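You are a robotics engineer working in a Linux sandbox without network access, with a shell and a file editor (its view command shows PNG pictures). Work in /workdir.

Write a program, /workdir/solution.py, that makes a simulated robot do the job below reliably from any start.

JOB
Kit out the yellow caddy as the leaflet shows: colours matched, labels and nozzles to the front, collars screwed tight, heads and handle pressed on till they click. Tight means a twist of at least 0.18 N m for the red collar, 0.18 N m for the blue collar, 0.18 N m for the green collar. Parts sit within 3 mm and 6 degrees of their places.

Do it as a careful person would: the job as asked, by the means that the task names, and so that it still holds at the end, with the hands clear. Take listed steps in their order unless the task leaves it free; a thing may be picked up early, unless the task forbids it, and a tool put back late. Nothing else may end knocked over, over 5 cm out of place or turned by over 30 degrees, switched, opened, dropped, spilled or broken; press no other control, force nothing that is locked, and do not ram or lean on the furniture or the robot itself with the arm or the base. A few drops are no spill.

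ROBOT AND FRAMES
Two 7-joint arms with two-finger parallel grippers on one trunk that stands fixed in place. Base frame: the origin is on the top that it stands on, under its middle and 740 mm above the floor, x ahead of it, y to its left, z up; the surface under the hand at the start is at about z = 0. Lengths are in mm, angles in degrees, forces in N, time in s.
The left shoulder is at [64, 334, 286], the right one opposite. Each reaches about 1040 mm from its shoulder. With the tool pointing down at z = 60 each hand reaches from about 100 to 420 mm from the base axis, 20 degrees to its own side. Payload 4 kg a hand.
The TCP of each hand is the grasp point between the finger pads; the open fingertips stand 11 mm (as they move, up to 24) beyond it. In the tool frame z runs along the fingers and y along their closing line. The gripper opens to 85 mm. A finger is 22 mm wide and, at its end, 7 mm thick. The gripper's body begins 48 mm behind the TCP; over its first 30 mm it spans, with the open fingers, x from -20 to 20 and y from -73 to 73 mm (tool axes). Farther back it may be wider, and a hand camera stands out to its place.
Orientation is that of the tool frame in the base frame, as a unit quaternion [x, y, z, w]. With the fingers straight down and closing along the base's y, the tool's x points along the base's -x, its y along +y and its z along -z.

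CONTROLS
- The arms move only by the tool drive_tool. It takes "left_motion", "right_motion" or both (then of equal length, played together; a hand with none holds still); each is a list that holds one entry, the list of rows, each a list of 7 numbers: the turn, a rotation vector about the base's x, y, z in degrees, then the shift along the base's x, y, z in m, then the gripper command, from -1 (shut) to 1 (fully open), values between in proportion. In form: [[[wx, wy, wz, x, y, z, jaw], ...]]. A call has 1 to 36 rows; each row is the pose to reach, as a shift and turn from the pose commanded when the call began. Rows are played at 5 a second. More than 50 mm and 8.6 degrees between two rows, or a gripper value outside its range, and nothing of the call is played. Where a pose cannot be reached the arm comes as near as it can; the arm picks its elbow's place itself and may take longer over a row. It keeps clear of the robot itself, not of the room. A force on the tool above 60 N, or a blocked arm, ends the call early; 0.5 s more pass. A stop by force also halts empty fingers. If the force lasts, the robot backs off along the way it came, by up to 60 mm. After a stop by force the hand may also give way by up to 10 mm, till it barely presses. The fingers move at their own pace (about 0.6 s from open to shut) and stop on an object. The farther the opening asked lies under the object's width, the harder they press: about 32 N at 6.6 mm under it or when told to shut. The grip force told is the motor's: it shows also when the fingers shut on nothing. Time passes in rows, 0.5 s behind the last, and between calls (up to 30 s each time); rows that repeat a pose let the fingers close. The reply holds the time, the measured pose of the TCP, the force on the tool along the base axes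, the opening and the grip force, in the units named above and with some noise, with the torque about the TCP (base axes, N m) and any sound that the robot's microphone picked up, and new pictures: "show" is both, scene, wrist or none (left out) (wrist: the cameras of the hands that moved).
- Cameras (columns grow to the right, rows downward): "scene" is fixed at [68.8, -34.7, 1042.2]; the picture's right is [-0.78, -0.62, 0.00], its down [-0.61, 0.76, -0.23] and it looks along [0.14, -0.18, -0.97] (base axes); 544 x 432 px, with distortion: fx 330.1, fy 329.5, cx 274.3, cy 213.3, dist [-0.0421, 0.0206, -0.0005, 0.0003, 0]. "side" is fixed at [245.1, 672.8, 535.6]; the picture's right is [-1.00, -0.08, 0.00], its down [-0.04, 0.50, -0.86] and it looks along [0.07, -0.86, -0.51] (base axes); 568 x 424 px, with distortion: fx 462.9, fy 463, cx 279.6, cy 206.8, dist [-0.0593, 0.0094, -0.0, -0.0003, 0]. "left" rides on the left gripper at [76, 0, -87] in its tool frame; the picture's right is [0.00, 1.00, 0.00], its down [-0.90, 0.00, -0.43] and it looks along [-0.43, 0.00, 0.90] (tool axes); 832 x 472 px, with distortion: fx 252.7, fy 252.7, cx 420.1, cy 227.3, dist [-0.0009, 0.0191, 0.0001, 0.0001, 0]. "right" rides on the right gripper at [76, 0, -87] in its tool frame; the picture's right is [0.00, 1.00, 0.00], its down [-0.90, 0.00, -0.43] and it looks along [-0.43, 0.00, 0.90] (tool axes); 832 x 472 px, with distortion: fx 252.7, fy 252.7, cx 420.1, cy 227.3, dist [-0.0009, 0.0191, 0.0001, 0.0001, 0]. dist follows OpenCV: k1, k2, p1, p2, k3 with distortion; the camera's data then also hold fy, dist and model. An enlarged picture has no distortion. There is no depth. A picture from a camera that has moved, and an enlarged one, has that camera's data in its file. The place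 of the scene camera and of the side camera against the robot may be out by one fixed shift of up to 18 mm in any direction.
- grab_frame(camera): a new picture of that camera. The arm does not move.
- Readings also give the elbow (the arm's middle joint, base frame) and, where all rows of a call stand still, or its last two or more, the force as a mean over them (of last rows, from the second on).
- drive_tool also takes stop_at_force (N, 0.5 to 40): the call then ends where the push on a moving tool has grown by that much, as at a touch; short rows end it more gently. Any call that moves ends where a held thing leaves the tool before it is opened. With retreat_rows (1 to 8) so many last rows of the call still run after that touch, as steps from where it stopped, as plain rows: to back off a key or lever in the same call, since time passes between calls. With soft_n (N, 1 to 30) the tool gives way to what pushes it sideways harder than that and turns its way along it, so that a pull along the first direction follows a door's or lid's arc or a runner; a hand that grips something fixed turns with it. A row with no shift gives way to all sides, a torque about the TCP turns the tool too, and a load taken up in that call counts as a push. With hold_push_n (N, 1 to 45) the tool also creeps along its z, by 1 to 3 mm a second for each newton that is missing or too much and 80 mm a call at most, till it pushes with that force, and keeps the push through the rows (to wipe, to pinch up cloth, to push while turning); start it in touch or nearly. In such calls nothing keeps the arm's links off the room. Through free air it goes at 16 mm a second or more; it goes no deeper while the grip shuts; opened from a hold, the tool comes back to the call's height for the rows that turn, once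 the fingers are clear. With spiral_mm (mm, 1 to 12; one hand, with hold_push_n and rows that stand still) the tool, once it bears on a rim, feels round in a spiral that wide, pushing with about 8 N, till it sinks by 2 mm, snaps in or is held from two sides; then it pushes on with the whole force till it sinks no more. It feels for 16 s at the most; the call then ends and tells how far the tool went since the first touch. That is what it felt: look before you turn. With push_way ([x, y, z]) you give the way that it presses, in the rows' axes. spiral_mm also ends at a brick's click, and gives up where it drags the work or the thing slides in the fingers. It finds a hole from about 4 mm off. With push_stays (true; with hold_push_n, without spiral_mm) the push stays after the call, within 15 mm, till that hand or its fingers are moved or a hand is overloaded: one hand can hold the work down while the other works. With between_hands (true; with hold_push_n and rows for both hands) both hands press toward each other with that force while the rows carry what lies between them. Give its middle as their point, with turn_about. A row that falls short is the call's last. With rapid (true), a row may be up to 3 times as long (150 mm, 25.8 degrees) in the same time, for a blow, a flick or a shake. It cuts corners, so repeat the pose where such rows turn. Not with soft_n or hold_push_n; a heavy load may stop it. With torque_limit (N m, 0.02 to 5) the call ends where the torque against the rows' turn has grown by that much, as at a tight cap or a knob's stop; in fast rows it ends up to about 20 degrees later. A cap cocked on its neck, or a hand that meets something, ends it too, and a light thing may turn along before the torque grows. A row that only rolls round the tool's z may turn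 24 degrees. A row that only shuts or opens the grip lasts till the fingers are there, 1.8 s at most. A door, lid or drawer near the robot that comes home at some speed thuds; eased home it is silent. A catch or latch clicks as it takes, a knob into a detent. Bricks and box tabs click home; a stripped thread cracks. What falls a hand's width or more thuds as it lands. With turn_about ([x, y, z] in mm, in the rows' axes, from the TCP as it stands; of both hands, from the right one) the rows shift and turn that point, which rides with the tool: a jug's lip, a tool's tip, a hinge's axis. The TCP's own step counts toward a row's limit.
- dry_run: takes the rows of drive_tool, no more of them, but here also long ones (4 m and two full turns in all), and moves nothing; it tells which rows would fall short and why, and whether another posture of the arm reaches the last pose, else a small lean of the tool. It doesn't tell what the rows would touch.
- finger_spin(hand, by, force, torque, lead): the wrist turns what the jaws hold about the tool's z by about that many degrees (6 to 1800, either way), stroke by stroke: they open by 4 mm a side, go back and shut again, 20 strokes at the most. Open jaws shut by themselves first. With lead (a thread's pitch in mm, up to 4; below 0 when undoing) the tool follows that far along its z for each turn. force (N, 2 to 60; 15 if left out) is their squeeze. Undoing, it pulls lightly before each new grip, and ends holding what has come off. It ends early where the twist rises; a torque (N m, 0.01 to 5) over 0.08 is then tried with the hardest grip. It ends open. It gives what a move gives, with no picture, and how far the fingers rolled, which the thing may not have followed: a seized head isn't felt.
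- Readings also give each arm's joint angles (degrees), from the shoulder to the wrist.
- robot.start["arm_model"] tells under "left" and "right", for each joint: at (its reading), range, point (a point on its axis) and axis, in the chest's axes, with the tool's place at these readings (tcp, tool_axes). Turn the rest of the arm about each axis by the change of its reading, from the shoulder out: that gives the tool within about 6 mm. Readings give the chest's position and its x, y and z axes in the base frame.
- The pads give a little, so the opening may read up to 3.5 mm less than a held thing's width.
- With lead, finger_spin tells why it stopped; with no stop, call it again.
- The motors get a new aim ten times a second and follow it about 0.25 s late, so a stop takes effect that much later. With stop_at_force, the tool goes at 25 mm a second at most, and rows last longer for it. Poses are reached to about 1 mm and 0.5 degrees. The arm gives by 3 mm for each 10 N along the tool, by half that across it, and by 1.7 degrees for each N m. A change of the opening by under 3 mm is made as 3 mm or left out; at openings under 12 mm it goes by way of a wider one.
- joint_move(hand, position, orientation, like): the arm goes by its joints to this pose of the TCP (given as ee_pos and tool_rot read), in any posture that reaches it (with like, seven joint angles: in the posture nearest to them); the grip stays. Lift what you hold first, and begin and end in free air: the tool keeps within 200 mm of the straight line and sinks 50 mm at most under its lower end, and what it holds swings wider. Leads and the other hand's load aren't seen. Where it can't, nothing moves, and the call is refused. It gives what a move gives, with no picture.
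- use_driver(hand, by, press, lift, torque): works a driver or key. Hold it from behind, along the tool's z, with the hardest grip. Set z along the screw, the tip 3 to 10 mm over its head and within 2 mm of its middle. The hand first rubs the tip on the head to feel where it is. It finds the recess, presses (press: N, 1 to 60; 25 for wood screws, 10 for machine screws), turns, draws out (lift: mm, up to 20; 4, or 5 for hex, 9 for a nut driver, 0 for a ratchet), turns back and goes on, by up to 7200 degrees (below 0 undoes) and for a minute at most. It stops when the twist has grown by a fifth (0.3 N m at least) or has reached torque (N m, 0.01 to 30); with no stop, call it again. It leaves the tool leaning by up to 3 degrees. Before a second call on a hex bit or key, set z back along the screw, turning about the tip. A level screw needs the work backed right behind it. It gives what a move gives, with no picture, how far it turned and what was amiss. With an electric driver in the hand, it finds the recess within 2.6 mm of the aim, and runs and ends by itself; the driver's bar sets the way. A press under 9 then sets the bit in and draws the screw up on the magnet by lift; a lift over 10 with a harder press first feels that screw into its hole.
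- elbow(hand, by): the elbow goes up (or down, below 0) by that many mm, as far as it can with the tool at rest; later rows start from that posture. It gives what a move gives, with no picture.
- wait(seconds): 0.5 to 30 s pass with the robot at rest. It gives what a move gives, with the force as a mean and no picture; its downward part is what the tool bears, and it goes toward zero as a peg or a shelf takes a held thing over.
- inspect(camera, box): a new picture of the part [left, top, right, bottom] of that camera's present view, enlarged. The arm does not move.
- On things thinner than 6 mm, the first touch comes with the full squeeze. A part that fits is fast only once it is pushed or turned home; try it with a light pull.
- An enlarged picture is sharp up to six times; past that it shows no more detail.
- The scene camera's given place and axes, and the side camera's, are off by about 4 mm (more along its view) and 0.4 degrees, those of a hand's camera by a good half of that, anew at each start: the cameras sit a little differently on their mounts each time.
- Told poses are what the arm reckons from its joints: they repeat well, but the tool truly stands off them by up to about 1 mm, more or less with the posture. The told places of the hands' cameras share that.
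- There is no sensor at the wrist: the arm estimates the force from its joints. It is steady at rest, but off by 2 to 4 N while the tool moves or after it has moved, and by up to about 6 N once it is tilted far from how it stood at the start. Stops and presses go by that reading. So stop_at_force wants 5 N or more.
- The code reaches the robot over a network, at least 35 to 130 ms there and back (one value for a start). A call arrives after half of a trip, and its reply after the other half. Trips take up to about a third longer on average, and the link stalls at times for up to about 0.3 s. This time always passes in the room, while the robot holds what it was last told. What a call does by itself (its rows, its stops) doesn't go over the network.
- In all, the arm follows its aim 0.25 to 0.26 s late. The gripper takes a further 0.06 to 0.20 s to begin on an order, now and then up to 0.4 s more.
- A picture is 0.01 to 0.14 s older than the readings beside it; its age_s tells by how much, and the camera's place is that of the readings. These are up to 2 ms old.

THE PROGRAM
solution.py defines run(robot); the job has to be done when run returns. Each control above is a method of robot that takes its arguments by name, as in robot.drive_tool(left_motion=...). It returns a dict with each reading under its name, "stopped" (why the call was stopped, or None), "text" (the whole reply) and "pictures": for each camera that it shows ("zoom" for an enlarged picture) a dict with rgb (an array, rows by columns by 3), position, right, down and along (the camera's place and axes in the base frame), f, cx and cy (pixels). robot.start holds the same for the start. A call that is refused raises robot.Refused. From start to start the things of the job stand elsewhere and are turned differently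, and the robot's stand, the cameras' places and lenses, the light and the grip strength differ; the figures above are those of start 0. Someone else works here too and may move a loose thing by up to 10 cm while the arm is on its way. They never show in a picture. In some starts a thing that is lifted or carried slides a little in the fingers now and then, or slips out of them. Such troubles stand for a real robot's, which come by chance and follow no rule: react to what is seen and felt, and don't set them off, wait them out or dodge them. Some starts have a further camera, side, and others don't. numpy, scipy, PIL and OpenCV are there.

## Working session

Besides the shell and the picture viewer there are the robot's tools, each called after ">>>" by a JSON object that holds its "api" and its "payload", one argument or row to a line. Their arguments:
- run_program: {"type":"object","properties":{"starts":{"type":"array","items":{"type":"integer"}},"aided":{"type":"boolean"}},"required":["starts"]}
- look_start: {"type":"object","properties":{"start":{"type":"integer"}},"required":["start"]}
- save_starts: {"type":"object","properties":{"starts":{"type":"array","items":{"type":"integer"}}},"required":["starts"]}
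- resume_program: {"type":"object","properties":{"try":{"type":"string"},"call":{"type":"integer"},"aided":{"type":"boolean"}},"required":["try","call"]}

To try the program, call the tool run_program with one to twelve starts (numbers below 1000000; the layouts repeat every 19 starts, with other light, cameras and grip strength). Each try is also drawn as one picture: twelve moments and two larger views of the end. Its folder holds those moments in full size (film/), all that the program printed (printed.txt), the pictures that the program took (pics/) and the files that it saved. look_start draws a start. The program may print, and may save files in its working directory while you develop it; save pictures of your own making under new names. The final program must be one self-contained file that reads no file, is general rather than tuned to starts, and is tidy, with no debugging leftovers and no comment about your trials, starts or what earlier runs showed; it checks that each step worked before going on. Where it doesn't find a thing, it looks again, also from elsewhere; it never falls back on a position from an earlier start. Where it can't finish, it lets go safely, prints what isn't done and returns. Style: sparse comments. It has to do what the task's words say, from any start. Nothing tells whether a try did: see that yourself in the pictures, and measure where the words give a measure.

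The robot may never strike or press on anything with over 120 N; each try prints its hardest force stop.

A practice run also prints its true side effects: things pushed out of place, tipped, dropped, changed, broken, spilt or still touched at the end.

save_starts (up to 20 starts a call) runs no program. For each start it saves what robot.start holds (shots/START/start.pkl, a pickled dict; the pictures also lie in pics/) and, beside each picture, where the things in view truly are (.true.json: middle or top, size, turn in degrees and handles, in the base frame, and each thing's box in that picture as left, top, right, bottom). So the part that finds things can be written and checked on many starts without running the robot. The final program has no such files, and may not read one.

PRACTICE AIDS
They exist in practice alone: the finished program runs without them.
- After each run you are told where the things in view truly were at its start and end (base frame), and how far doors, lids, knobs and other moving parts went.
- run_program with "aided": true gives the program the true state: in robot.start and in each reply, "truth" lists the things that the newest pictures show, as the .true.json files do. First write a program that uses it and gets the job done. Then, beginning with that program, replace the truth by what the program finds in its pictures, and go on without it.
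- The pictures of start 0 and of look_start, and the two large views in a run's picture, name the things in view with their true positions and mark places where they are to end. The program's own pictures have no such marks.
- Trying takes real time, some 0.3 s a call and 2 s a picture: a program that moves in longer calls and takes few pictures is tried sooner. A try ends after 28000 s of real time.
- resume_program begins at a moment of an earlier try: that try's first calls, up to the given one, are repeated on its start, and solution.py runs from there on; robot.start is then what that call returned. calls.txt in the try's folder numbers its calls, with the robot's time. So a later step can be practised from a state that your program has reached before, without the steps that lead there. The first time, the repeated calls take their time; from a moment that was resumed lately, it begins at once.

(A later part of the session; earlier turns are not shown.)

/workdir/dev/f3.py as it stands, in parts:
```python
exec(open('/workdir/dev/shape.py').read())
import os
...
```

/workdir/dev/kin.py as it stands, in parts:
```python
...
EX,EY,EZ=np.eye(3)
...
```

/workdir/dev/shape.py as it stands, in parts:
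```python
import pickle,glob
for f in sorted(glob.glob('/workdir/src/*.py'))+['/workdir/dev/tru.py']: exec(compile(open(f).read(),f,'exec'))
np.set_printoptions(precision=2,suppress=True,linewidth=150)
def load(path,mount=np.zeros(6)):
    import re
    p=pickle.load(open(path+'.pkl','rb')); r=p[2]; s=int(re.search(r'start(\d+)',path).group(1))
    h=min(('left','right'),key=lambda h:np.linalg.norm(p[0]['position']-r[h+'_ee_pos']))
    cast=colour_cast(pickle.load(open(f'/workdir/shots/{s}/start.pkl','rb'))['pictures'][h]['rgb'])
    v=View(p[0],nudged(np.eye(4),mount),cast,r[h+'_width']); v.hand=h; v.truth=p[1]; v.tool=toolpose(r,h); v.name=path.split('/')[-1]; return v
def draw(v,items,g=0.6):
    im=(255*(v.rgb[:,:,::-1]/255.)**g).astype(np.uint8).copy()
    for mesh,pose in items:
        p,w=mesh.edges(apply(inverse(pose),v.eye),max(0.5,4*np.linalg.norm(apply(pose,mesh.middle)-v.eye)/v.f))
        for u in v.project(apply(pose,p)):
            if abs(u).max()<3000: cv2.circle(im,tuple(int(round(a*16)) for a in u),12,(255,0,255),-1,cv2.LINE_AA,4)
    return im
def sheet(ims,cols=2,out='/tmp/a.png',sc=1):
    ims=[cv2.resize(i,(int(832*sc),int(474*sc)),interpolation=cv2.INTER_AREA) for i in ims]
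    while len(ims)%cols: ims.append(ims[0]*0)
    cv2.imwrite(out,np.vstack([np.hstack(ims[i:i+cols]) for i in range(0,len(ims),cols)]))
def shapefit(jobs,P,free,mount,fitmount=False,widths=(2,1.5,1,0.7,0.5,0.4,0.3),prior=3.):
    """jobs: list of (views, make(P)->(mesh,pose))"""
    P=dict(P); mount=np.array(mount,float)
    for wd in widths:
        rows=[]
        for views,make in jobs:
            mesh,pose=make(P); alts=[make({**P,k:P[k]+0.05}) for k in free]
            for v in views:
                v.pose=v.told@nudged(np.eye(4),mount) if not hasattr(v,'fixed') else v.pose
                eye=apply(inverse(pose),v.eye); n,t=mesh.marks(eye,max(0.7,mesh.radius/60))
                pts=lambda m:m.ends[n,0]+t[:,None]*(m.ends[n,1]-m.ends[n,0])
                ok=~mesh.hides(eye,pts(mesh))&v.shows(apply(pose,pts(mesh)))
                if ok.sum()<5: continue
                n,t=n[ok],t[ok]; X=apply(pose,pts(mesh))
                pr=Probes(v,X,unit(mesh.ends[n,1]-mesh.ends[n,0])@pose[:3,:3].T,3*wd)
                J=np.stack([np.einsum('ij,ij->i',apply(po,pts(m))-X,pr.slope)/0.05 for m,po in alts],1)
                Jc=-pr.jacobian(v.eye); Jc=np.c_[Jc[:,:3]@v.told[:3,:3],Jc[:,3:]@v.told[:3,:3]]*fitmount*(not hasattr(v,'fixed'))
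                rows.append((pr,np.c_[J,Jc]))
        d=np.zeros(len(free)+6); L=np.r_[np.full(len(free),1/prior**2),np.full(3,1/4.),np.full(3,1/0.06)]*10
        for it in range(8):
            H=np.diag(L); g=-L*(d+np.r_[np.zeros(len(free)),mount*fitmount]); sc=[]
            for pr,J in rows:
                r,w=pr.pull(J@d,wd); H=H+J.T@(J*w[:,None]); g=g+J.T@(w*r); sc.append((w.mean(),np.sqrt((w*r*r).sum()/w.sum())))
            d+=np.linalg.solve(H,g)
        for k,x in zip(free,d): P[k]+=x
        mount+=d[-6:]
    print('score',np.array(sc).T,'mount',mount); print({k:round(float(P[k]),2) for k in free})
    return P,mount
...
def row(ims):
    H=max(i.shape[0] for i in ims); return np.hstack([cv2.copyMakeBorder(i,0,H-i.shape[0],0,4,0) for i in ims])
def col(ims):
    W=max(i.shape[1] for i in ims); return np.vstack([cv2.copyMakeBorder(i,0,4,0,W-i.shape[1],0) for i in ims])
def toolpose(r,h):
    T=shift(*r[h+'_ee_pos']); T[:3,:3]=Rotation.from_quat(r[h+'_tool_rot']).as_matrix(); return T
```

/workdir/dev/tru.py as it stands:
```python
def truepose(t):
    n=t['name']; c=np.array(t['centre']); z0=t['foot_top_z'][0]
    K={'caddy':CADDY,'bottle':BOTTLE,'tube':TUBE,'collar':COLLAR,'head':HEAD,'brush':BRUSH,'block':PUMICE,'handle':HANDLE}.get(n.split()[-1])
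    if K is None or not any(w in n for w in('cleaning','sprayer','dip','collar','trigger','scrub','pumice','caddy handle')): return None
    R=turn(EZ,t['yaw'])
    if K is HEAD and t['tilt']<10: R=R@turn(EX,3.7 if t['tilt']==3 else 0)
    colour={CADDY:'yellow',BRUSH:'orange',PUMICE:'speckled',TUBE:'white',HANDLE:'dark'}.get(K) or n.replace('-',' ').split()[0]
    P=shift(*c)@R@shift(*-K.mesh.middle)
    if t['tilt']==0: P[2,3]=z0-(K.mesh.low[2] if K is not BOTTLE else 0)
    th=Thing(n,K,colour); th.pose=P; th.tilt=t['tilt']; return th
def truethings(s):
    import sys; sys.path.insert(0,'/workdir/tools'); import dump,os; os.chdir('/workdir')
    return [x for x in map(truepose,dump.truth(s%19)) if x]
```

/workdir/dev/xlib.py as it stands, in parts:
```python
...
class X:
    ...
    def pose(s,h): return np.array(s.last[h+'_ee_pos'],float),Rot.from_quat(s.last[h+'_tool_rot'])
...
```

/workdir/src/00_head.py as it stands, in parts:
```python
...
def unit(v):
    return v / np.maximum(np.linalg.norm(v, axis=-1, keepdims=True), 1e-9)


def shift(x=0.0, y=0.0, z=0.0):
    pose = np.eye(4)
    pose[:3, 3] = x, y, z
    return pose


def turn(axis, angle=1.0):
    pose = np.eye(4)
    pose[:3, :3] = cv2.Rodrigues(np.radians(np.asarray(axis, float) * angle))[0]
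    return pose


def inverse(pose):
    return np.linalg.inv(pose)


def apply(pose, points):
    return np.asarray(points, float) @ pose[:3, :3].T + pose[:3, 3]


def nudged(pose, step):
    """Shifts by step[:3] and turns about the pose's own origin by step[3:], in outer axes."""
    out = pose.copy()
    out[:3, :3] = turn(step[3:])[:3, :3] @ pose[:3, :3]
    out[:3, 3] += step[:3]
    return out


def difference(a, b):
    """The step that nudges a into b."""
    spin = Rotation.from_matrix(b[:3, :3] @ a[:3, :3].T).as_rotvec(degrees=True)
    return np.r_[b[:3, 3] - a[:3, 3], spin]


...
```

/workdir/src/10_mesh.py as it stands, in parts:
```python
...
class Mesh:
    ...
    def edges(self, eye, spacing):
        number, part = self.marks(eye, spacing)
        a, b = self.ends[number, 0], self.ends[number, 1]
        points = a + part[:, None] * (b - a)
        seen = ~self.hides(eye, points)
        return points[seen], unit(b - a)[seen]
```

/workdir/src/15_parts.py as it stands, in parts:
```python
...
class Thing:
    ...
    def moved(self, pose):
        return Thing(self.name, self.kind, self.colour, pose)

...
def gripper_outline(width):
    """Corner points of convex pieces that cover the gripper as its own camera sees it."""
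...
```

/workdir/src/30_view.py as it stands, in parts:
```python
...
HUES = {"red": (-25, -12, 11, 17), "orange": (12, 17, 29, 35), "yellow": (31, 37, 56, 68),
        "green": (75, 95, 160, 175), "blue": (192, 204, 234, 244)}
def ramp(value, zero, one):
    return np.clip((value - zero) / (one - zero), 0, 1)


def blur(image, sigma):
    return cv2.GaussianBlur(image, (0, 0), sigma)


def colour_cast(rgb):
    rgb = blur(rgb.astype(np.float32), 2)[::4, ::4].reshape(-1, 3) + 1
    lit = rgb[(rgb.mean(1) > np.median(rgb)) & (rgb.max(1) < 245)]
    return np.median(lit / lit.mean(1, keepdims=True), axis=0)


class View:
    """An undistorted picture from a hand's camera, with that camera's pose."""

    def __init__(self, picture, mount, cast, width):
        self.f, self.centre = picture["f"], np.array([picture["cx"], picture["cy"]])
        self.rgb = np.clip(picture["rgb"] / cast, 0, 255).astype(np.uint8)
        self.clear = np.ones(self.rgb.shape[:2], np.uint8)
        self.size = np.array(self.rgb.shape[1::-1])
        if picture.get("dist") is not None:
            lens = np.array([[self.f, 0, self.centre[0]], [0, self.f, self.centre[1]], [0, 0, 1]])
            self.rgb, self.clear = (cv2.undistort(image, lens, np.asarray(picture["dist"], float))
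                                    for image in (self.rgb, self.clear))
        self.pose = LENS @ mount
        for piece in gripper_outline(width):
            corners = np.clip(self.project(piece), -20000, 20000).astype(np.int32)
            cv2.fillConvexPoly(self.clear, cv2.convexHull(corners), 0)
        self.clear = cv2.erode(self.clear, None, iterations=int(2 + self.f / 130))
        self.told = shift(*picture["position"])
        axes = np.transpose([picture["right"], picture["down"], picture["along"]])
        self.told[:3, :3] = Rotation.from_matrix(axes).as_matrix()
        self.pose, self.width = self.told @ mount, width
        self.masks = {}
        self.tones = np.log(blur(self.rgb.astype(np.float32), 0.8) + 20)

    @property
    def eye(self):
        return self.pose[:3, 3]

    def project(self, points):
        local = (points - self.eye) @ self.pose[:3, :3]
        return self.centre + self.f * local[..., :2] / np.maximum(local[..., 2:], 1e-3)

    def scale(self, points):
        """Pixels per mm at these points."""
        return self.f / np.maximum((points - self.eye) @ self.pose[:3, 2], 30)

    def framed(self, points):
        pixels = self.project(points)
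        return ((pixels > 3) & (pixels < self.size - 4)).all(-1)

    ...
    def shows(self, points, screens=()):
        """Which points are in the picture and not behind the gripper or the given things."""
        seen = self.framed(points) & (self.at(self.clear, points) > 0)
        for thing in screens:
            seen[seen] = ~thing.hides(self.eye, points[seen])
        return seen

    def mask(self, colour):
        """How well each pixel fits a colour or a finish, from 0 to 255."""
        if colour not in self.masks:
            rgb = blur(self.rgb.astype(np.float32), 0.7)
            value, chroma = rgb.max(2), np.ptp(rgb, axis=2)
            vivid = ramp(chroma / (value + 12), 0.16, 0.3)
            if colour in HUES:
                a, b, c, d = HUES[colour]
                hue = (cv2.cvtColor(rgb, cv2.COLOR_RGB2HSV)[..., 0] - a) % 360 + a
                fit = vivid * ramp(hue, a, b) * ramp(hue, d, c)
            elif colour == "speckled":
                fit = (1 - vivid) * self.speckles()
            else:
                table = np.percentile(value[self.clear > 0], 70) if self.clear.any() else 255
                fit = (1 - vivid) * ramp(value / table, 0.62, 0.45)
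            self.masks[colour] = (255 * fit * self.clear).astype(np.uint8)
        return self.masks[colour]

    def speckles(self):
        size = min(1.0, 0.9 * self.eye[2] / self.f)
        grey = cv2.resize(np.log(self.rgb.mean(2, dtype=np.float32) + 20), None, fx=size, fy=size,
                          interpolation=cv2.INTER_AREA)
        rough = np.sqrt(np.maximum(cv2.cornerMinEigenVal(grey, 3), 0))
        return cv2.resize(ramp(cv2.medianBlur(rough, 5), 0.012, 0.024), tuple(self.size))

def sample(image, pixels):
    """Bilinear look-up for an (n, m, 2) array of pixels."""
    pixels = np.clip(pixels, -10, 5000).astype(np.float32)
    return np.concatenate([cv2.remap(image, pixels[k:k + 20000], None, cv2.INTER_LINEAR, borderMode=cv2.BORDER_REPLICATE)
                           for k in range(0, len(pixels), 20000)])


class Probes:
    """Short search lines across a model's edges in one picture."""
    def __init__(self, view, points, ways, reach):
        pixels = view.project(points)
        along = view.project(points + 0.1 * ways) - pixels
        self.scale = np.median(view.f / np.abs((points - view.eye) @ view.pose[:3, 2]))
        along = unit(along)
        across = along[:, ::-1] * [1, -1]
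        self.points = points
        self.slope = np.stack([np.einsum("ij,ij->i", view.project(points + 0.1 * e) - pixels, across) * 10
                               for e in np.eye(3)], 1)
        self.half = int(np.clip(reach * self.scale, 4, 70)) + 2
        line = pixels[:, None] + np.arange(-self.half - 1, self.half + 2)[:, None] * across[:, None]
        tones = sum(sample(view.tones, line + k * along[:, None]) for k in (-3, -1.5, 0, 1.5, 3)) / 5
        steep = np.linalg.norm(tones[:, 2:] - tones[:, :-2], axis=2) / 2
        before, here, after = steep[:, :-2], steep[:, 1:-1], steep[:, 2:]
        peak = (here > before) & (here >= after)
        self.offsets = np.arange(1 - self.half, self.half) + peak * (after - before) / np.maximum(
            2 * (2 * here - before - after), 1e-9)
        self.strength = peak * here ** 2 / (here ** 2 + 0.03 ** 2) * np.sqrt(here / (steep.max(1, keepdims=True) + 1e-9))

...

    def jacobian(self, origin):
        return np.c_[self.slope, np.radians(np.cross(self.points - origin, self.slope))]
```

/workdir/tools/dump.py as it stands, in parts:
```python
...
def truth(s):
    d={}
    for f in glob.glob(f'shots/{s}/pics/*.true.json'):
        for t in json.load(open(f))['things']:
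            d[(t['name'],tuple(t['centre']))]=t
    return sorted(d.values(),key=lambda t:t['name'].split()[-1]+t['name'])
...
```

```bash
cd /workdir && python3 - <<'E'
s=open('src/30_view.py').read()
a=s.index('    def __init__(self, picture, mount, cast, width):'); b=s.index('    @property\n    def eye')
s=s[:a]+'''    def __init__(self, picture, tool, width, mount, cast):
        self.f, self.centre = picture["f"], np.array([picture["cx"], picture["cy"]])
        self.rgb = np.clip(picture["rgb"] / cast, 0, 255).astype(np.uint8)
        self.size = np.array(self.rgb.shape[1::-1])
        self.told = shift(*picture["position"])
        axes = np.transpose([picture["right"], picture["down"], picture["along"]])
        self.told[:3, :3] = Rotation.from_matrix(axes).as_matrix()
        self.pose, self.tool, self.width = self.told @ mount, tool, width
        self.clear = np.ones(self.rgb.shape[:2], np.uint8)
        for piece in gripper_outline(width):
            corners = np.clip(self.project(apply(tool, piece)), -20000, 20000).astype(np.int32)
            cv2.fillConvexPoly(self.clear, cv2.convexHull(corners), 0)
        self.clear = cv2.erode(self.clear, None, iterations=int(2 + self.f / 130))
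        self.masks = {}
        self.tones = np.log(blur(self.rgb.astype(np.float32), 0.8) + 20)

'''+s[b:]
s=s.replace('"""An undistorted picture from a hand\'s camera, with that camera\'s pose."""','"""An enlarged picture from a hand\'s camera, with that camera\'s pose."""')
a=s.index('    def mask(self, colour):'); b=s.index('def sample(')
s=s[:a]+'''    def mask(self, colour):
        """How well each pixel fits a colour or a finish, from 0 to 255."""
        if colour not in self.masks:
            rgb = blur(self.rgb.astype(np.float32), 0.7)
            hue, saturation, value = cv2.split(cv2.cvtColor(rgb, cv2.COLOR_RGB2HSV))
            vivid = ramp(saturation * value / (value + 12), 0.14, 0.26)
            light = value / np.percentile(value[::4, ::4][self.clear[::4, ::4] >= self.clear.max()] + 1, 75)
            if colour in HUES:
                a, b, c, d = HUES[colour]
                hue = (hue - a) % 360 + a
                fit = vivid * ramp(hue, a, b) * ramp(hue, d, c)
            elif colour == "speckled":
                size = min(1.0, 0.75 * self.eye[2] / self.f)
                small = cv2.resize(np.log1p(light), None, fx=size, fy=size, interpolation=cv2.INTER_AREA)
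                rough = np.sqrt(np.abs(cv2.medianBlur(cv2.cornerMinEigenVal(small, 3), 5)))
                fit = (1 - vivid) * cv2.resize(ramp(rough, 0.011, 0.023), tuple(self.size))
            else:
                fit = (1 - vivid) * ramp(light, *((0.7, 0.5) if colour == "dark" else (0.4, 0.6)))
            self.masks[colour] = (255 * fit * self.clear).astype(np.uint8)
        return self.masks[colour]


'''+s[b:]
open('src/30_view.py','w').write(s)
s=open('dev/shape.py').read()
a=s.index('def load('); b=s.index('def draw(')
s=s[:a]+'''def load(path,mount=np.zeros(6)):
    import re
    p=pickle.load(open(path+'.pkl','rb')); s=int(re.search(r'start(\\d+)',path).group(1))
    if len(p)>2:
        r=p[2]; h=min(('left','right'),key=lambda h:np.linalg.norm(p[0]['position']-r[h+'_ee_pos'])); w=r[h+'_width']; tool=toolpose(r,h)
    else:
        h='left'; w=85; tool=shift(*p[0]['position']); tool[:3,:3]=np.transpose([p[0][k] for k in('right','down','along')]); tool=tool@inverse(LENS)
    cast=colour_cast(pickle.load(open(f'/workdir/shots/{s}/start.pkl','rb'))['pictures'][h]['rgb'])
    v=View(p[0],tool,w,nudged(np.eye(4),mount),cast); v.hand=h; v.truth=p[1]; v.name=path.split('/')[-1]; return v
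'''+s[b:]
open('dev/shape.py','w').write(s)
E
cat > src/35_find.py <<'E'


# ---------------------------------------------------------------- finding things

SLIDING = np.array([8, 8, 0.3, 0.1, 0.1, 12])
FREE = np.array([8, 8, 5, 12, 12, 12])


def probe(thing, view, screens, reach):
    mesh = thing.kind.mesh
    if not view.framed(apply(thing.pose, thing.kind.hull)).any():
        return None
    points, ways = mesh.edges(apply(inverse(thing.pose), view.eye), np.sqrt(mesh.radius) / 3.5)
    points = apply(thing.pose, points)
    seen = view.shows(points, screens)
    return Probes(view, points[seen], ways[seen] @ thing.pose[:3, :3].T, reach) if seen.sum() > 12 else None


def solve(rows, sofar, width):
    """The step, in standard deviations, that lays the probed edges on the pictures' edges."""
    step = np.zeros(len(sofar))
    for _ in range(6):
        matrix, pull = np.eye(len(step)), -(sofar + step)
        for probes, jacobian in rows:
            miss, weight = probes.pull(jacobian @ step, width)
            weight = weight / (4 * (0.25 + (0.3 * probes.scale) ** 2))
            matrix = matrix + jacobian.T @ (jacobian * weight[:, None])
            pull = pull + jacobian.T @ (weight * miss)
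        step += np.linalg.solve(matrix, pull)
    return step


def fitted(thing, views, screens, play=SLIDING, frame=None, widths=(4, 2, 1, 0.6)):
    """The thing, moved by about play at most (along and round frame's axes) to match the pictures."""
    frame = shift(*thing.middle) if frame is None else frame
    inside, sofar = inverse(frame) @ thing.pose, np.zeros(6)
    for width in widths:
        found = filter(None, (probe(thing, view, screens, 3 * width) for view in views))
        sofar += solve([(probes, probes.jacobian(frame) * play) for probes in found], sofar, width)
        thing = thing.moved(frame @ nudged(np.eye(4), sofar * play) @ inside)
    return thing


def edge_support(thing, views, screens):
    found = filter(None, (probe(thing, view, screens, 2) for view in views))
    weights = np.concatenate([np.zeros(10), *(p.pull(np.zeros(len(p.points)), 0.9)[1] for p in found)])
    return weights.mean()


def tint(thing, views, screens, spots, normals):
    """How much of these spots on a thing is seen in its colour, and how much is seen at all."""
    spots, normals = apply(thing.pose, spots), normals @ thing.pose[:3, :3].T
    coloured = seen = 0.0
    for view in views:
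        facing = np.einsum("ij,ij->i", unit(view.eye - spots), normals) - 0.15
        keep = facing > 0
        keep[keep] = view.shows(spots[keep], [thing, *screens])
        if keep.any():
            coloured += facing[keep] @ view.at(view.mask(thing.colour), spots[keep]) / 255
            seen += facing[keep].sum()
    return coloured / len(spots), seen / len(spots)


def support(thing, views, screens):
    """How well the pictures bear out that the thing is at its pose, from 0 to 1."""
    coloured, seen = tint(thing, views, screens, thing.kind.spots, thing.kind.spot_normals)
    return edge_support(thing, views, screens) * min(1.0, 1.25 * (coloured + 0.003) / (seen + 0.004))


class Votes:
    """Level slices of a patch of the bench that tell how often each point is seen in a colour."""
    CELL = 4.0

    def __init__(self, views, colour, known, low, high):
        self.low, self.shape = np.asarray(low), tuple(((np.asarray(high) - low) / self.CELL).astype(int))
        self.slices, self.layers = {}, []
        for view in views:
            told = view.clear * np.uint8(255)
            for thing in known:
                corners = np.clip(view.project(apply(thing.pose, thing.kind.mesh.quads)), -9000, 9000)
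                for quad in corners.astype(np.int32) if view.framed(apply(thing.pose, thing.kind.hull)).any() else ():
                    cv2.fillConvexPoly(told, quad, 0)
            told = cv2.erode(told, None, iterations=3)
            self.layers.append((view, blur(np.dstack([np.minimum(view.mask(colour), told), told]), 1.5)))

    def at(self, level):
        if level not in self.slices:
            total = np.zeros((*self.shape, 2), np.float32)
            for view, layer in self.layers:
                plane = np.c_[EY * self.CELL, EX * self.CELL, [*self.low, level * self.CELL] - view.eye]
                lens = np.c_[EX * view.f, EY * view.f, [*view.centre, 1]]
                total += cv2.warpPerspective(layer, lens @ view.pose[:3, :3].T @ plane, self.shape[::-1],
                                             flags=cv2.WARP_INVERSE_MAP | cv2.INTER_NEAREST)
            self.slices[level] = total[..., 0] / (total[..., 1] + 100)
        return self.slices[level]

    def scores(self, spots):
        """For each cell, the mean vote of these spots when they are shifted there."""
        cells = np.round(spots / self.CELL).astype(int)
        pad = np.abs(cells[:, :2]).max()
        total = np.zeros(np.add(self.shape, 2 * pad), np.float32)
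        for i, j, level in cells:
            total[pad - i:pad - i + self.shape[0], pad - j:pad - j + self.shape[1]] += self.at(level)
        return total[pad:-pad, pad:-pad] / len(cells)

    def guesses(self, kind, rest, places, each):
        """The likeliest poses of a part in one of its rests: so many places, and so many turns at each."""
        period = 360 / kind.turns if abs(rest[2, 2]) > 0.99 else 360
        poses = [turn(EZ, yaw) @ rest for yaw in np.arange(0, period, 5 if kind.mesh.radius > 100 else 15)]
        poses = [shift(*-apply(pose, kind.spots.mean(0))[:2]) @ pose for pose in poses]
        scores = np.array([self.scores(apply(pose, kind.spots[::3])) for pose in poses])
        best = scores.max(0)
        peaks = np.argwhere((best == ndimage.maximum_filter(best, 9)) & (best > max(0.03, 0.4 * best.max())))
        for i, j in sorted(peaks, key=lambda peak: -best[tuple(peak)])[:places]:
            corner = np.maximum([i - 4, j - 4], 0)
            window = scores[:, corner[0]:i + 5, corner[1]:j + 5]
            by_turn = window.max((1, 2))
            by_turn *= by_turn == ndimage.maximum_filter1d(by_turn, 3, mode="wrap")
            for k in np.argsort(-by_turn)[:min(each, np.count_nonzero(by_turn))]:
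                cell = corner + np.unravel_index(window[k].argmax(), window[k].shape)
                yield shift(*(self.low + cell * self.CELL)) @ poses[k]
E
python3 - <<'E'
s=open('/workdir/src/30_view.py').read()
s=s[:s.index('    def jacobian')]+'''    def jacobian(self, frame):
        """How the edges move in the picture for shifts along and turns round a frame's axes."""
        return np.c_[self.slope @ frame[:3, :3], np.radians(np.cross(self.points - frame[:3, 3], self.slope)) @ frame[:3, :3]]
'''
s=s.replace("np.median(view.f / np.abs((points - view.eye) @ view.pose[:3, 2]))","np.median(view.scale(points))")
open('/workdir/src/30_view.py','w').write(s)
s=open('/workdir/dev/shape.py').read()
s=s.replace("Jc=-pr.jacobian(v.eye); Jc=np.c_[Jc[:,:3]@v.told[:3,:3],Jc[:,3:]@v.told[:3,:3]]*fitmount","Jc=-pr.jacobian(v.pose)*fitmount")
open('/workdir/dev/shape.py','w').write(s)
s=open('/workdir/dev/tru.py').read()
s=s.replace("    return [x for x in map(truepose,dump.truth(s%19)) if x]","""    T=[x for x in map(truepose,dump.truth(s%19)) if x]
    h=[t for t in T if t.kind is HANDLE][0]; r=h.pose@shift(-30,-108,0); r[2,3]=0
    return T+[Thing('rack',RACK,'dark',r)]""")
open('/workdir/dev/tru.py','w').write(s)
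E
cat > /tmp/t.py <<'E'
exec(open('/workdir/dev/shape.py').read())
import time,sys
for s in map(int,sys.argv[1:]):
    T=truethings(s); V=[load(f[:-4]) for f in sorted(glob.glob(f'/workdir/runs/009_start{s}/*_[012].pkl')) if 'L0' not in f and 'L2' not in f]
    known=[]
    for K in (CADDY,RACK,HEAD,COLLAR,BOTTLE,BRUSH,PUMICE):
      for t in [t for t in T if t.kind is K]:
        t0=time.time()
        vo=Votes(V,t.colour,[k for k in known if k.colour==t.colour or t.colour=='speckled'],(-50,-750),(700,750))
        G=list(vo.guesses(K,shift(z={HEAD:16.7,COLLAR:8}.get(K,0))@K.rests[0],3,2)); t1=time.time()
        out=[]
        for g in G:
            f=fitted(t.moved(g),V,known); c,n=tint(f,V,known,K.spots,K.spot_normals)
            out.append((support(f,V,known),c/(n+1e-6),f,g))
        out.sort(key=lambda o:-o[0]); b=out[0]; known.append(b[2])
        print(s,'%-14s'%t.name[:14],'%.1f+%.1fs'%(t1-t0,time.time()-t1),'coarse',difference(t.pose,b[3])[[0,1,5]].round(),'fit',difference(t.pose,b[2].pose)[[0,1,2,5]].round(1),' '.join('%.2f/%.2f@%d'%(o[0],o[1],gap(t.pose,o[2].pose)[0]) for o in out[:4]))
E
python3 /tmp/t.py 2 15
```

```text
2 cleaning caddy 0.4+0.4s coarse [ 1. -7. -4.] fit [-0.1 -1.5  0.7 -0.2] 0.47/0.99@1 0.26/0.98@1
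2 rack           0.2+0.5s coarse [  39.  871. -162.] fit [  43.3  868.3    0.2 -162.3] 0.23/0.71@869 0.19/0.73@875 0.19/0.68@14 0.17/0.75@52
2 blue trigger h 0.2+0.2s coarse [ -3.   0. -12.] fit [-1.4 -1.7  1.3 -5.7] 0.31/0.96@2 0.31/0.90@14 0.18/0.54@147 0.11/0.50@150
2 green trigger  0.2+0.2s coarse [ -4.   1. -12.] fit [-3.3  3.5  0.  -1.9] 0.39/0.95@4 0.33/0.91@14 0.08/0.31@125 0.07/0.30@125
2 red trigger he 0.2+0.3s coarse [ -4.   2. -12.] fit [-2.8  3.4  0.  -3.7] 0.40/0.95@4 0.31/0.89@15 0.22/0.57@936 0.14/0.47@932
2 blue collar    0.1+0.1s coarse [  -1.    1. -105.] fit [ -1.2  -2.2   1.  -99.7] 0.36/0.95@2
2 green collar   0.1+0.1s coarse [  -1.   -2. -131.] fit [  -0.5   -1.2    1.  -133.5] 0.44/0.97@1
2 red collar     0.1+0.1s coarse [ -2.  -1. 153.] fit [  0.2  -1.7   2.1 154.4] 0.49/0.98@2 0.21/0.61@921 0.21/0.63@863
2 blue-banded sp 0.1+0.2s coarse [250. 706.  44.] fit [252.  709.1   0.   44.4] 0.10/0.30@752 0.10/0.26@143 0.09/0.26@143 0.08/0.31@137
2 green-banded s 0.1+0.4s coarse [  20. -551.   28.] fit [  19.3 -554.    -0.    35. ] 0.21/0.61@554 0.20/0.63@554 0.06/0.15@500 0.06/0.17@333
2 red-banded spr 0.1+0.3s coarse [ 83. 329.  67.] fit [ 79.4 332.9  -0.3  61.2] 0.21/0.49@342 0.18/0.58@393 0.18/0.45@343 0.14/0.51@393
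2 scrubbing brus 0.3+0.0s coarse [ -0.   3. 166.] fit [   0.3   -0.2    0.6 -178.3] 0.41/0.98@0
2 pumice block   0.3+0.2s coarse [2. 3. 6.] fit [ 2.9  1.4 -0.5 -2. ] 0.50/0.93@3 0.46/0.83@6 0.15/0.33@347 0.15/0.35@203
15 cleaning caddy 0.4+0.6s coarse [ 2. -0. -4.] fit [-1.3 -2.  -1.7 -0.3] 0.47/1.00@2 0.24/0.97@5
15 rack           0.2+0.7s coarse [15. 10.  3.] fit [ 8.9  4.6 -0.5  5.9] 0.20/0.75@10 0.20/0.83@25 0.17/0.82@56 0.16/0.80@61
15 blue trigger h 0.2+0.3s coarse [-305.  279. -132.] fit [-309.3  277.4   26.5 -137.2] 0.15/0.40@416 0.14/0.50@41 0.13/0.50@140 0.13/0.36@419
15 green trigger  0.2+0.3s coarse [ -3.  -3. -12.] fit [-1.5 -0.9 -0.9 -1.7] 0.48/0.95@1 0.35/0.92@10 0.11/0.36@108 0.10/0.35@110
15 red trigger he 0.2+0.4s coarse [ -4.   1. -12.] fit [-2.9 -0.5 -1.  -2. ] 0.48/0.96@3 0.34/0.93@12 0.22/0.53@925 0.18/0.52@928
15 blue collar    0.1+0.1s coarse [ 1.  1. 93.] fit [  0.1  -1.2  -1.3 103.6] 0.61/0.98@1 0.29/0.97@188
15 green collar   0.1+0.1s coarse [ 1.  1. 93.] fit [-0.3 -1.7 -0.9 79.2] 0.45/0.95@1
15 red collar     0.1+0.1s coarse [ -1.  -2. -20.] fit [  0.2  -1.4  -0.7 -31.5] 0.41/0.97@1 0.20/0.60@932 0.18/0.58@882
15 blue-banded sp 0.1+0.3s coarse [-423. -311.  -87.] fit [-421.  -305.1    0.  -101.6] 0.11/0.32@519 0.08/0.27@527 0.06/0.24@374 0.06/0.23@374
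15 green-banded s 0.1+0.3s coarse [ 245. -178.   35.] fit [ 239.9 -176.6   -0.    33.7] 0.07/0.20@297 0.07/0.18@297 0.04/0.16@312 0.03/0.08@262
15 red-banded spr 0.1+0.3s coarse [  8. 467. 110.] fit [  6.2 463.1   0.3 109.6] 0.38/0.68@463 0.23/0.57@468 0.22/0.67@518 0.17/0.63@516
15 scrubbing brus 0.3+0.1s coarse [  1.   4. -97.] fit [   0.1    4.3    0.4 -108.8] 0.55/0.98@4
15 pumice block   0.3+0.3s coarse [ -3.   3. 180.] fit [  -0.9    3.5   -0.8 -179.7] 0.64/0.96@3 0.14/0.40@417 0.11/0.36@405 0.11/0.38@412
```

```bash
cd /workdir && cat > /tmp/t2.py <<'E'
exec(open('/workdir/dev/shape.py').read())
import time,sys
rows=[]
for s in (2,15):
    T=truethings(s); V=[load(f[:-4]) for f in sorted(glob.glob(f'/workdir/runs/009_start{s}/*_[012].pkl')) if 'L0' not in f]
    for t in [t for t in T if t.kind is BOTTLE]:
        ims=[]
        for v in V:
            if v.shows(apply(t.pose,BOTTLE.spots)).mean()>0.6:
                u=v.project(apply(t.pose,[0,0,90])); r=int(65*v.scale(apply(t.pose,[0,0,90])))
                a=cv2.resize(cv2.getRectSubPix(draw(v,[]),(2*r,2*r),tuple(u)),(120,120)); b=cv2.resize(cv2.getRectSubPix(v.mask(t.colour),(2*r,2*r),tuple(u)),(120,120))
                cv2.putText(a,v.name,(2,10),0,0.4,(255,0,255)); ims+=[a,np.dstack([b]*3)]
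        rows.append(row(ims[:14]))
cv2.imwrite('/tmp/a.png',col(rows))
E
python3 /tmp/t2.py
```

```text
(no output)
```

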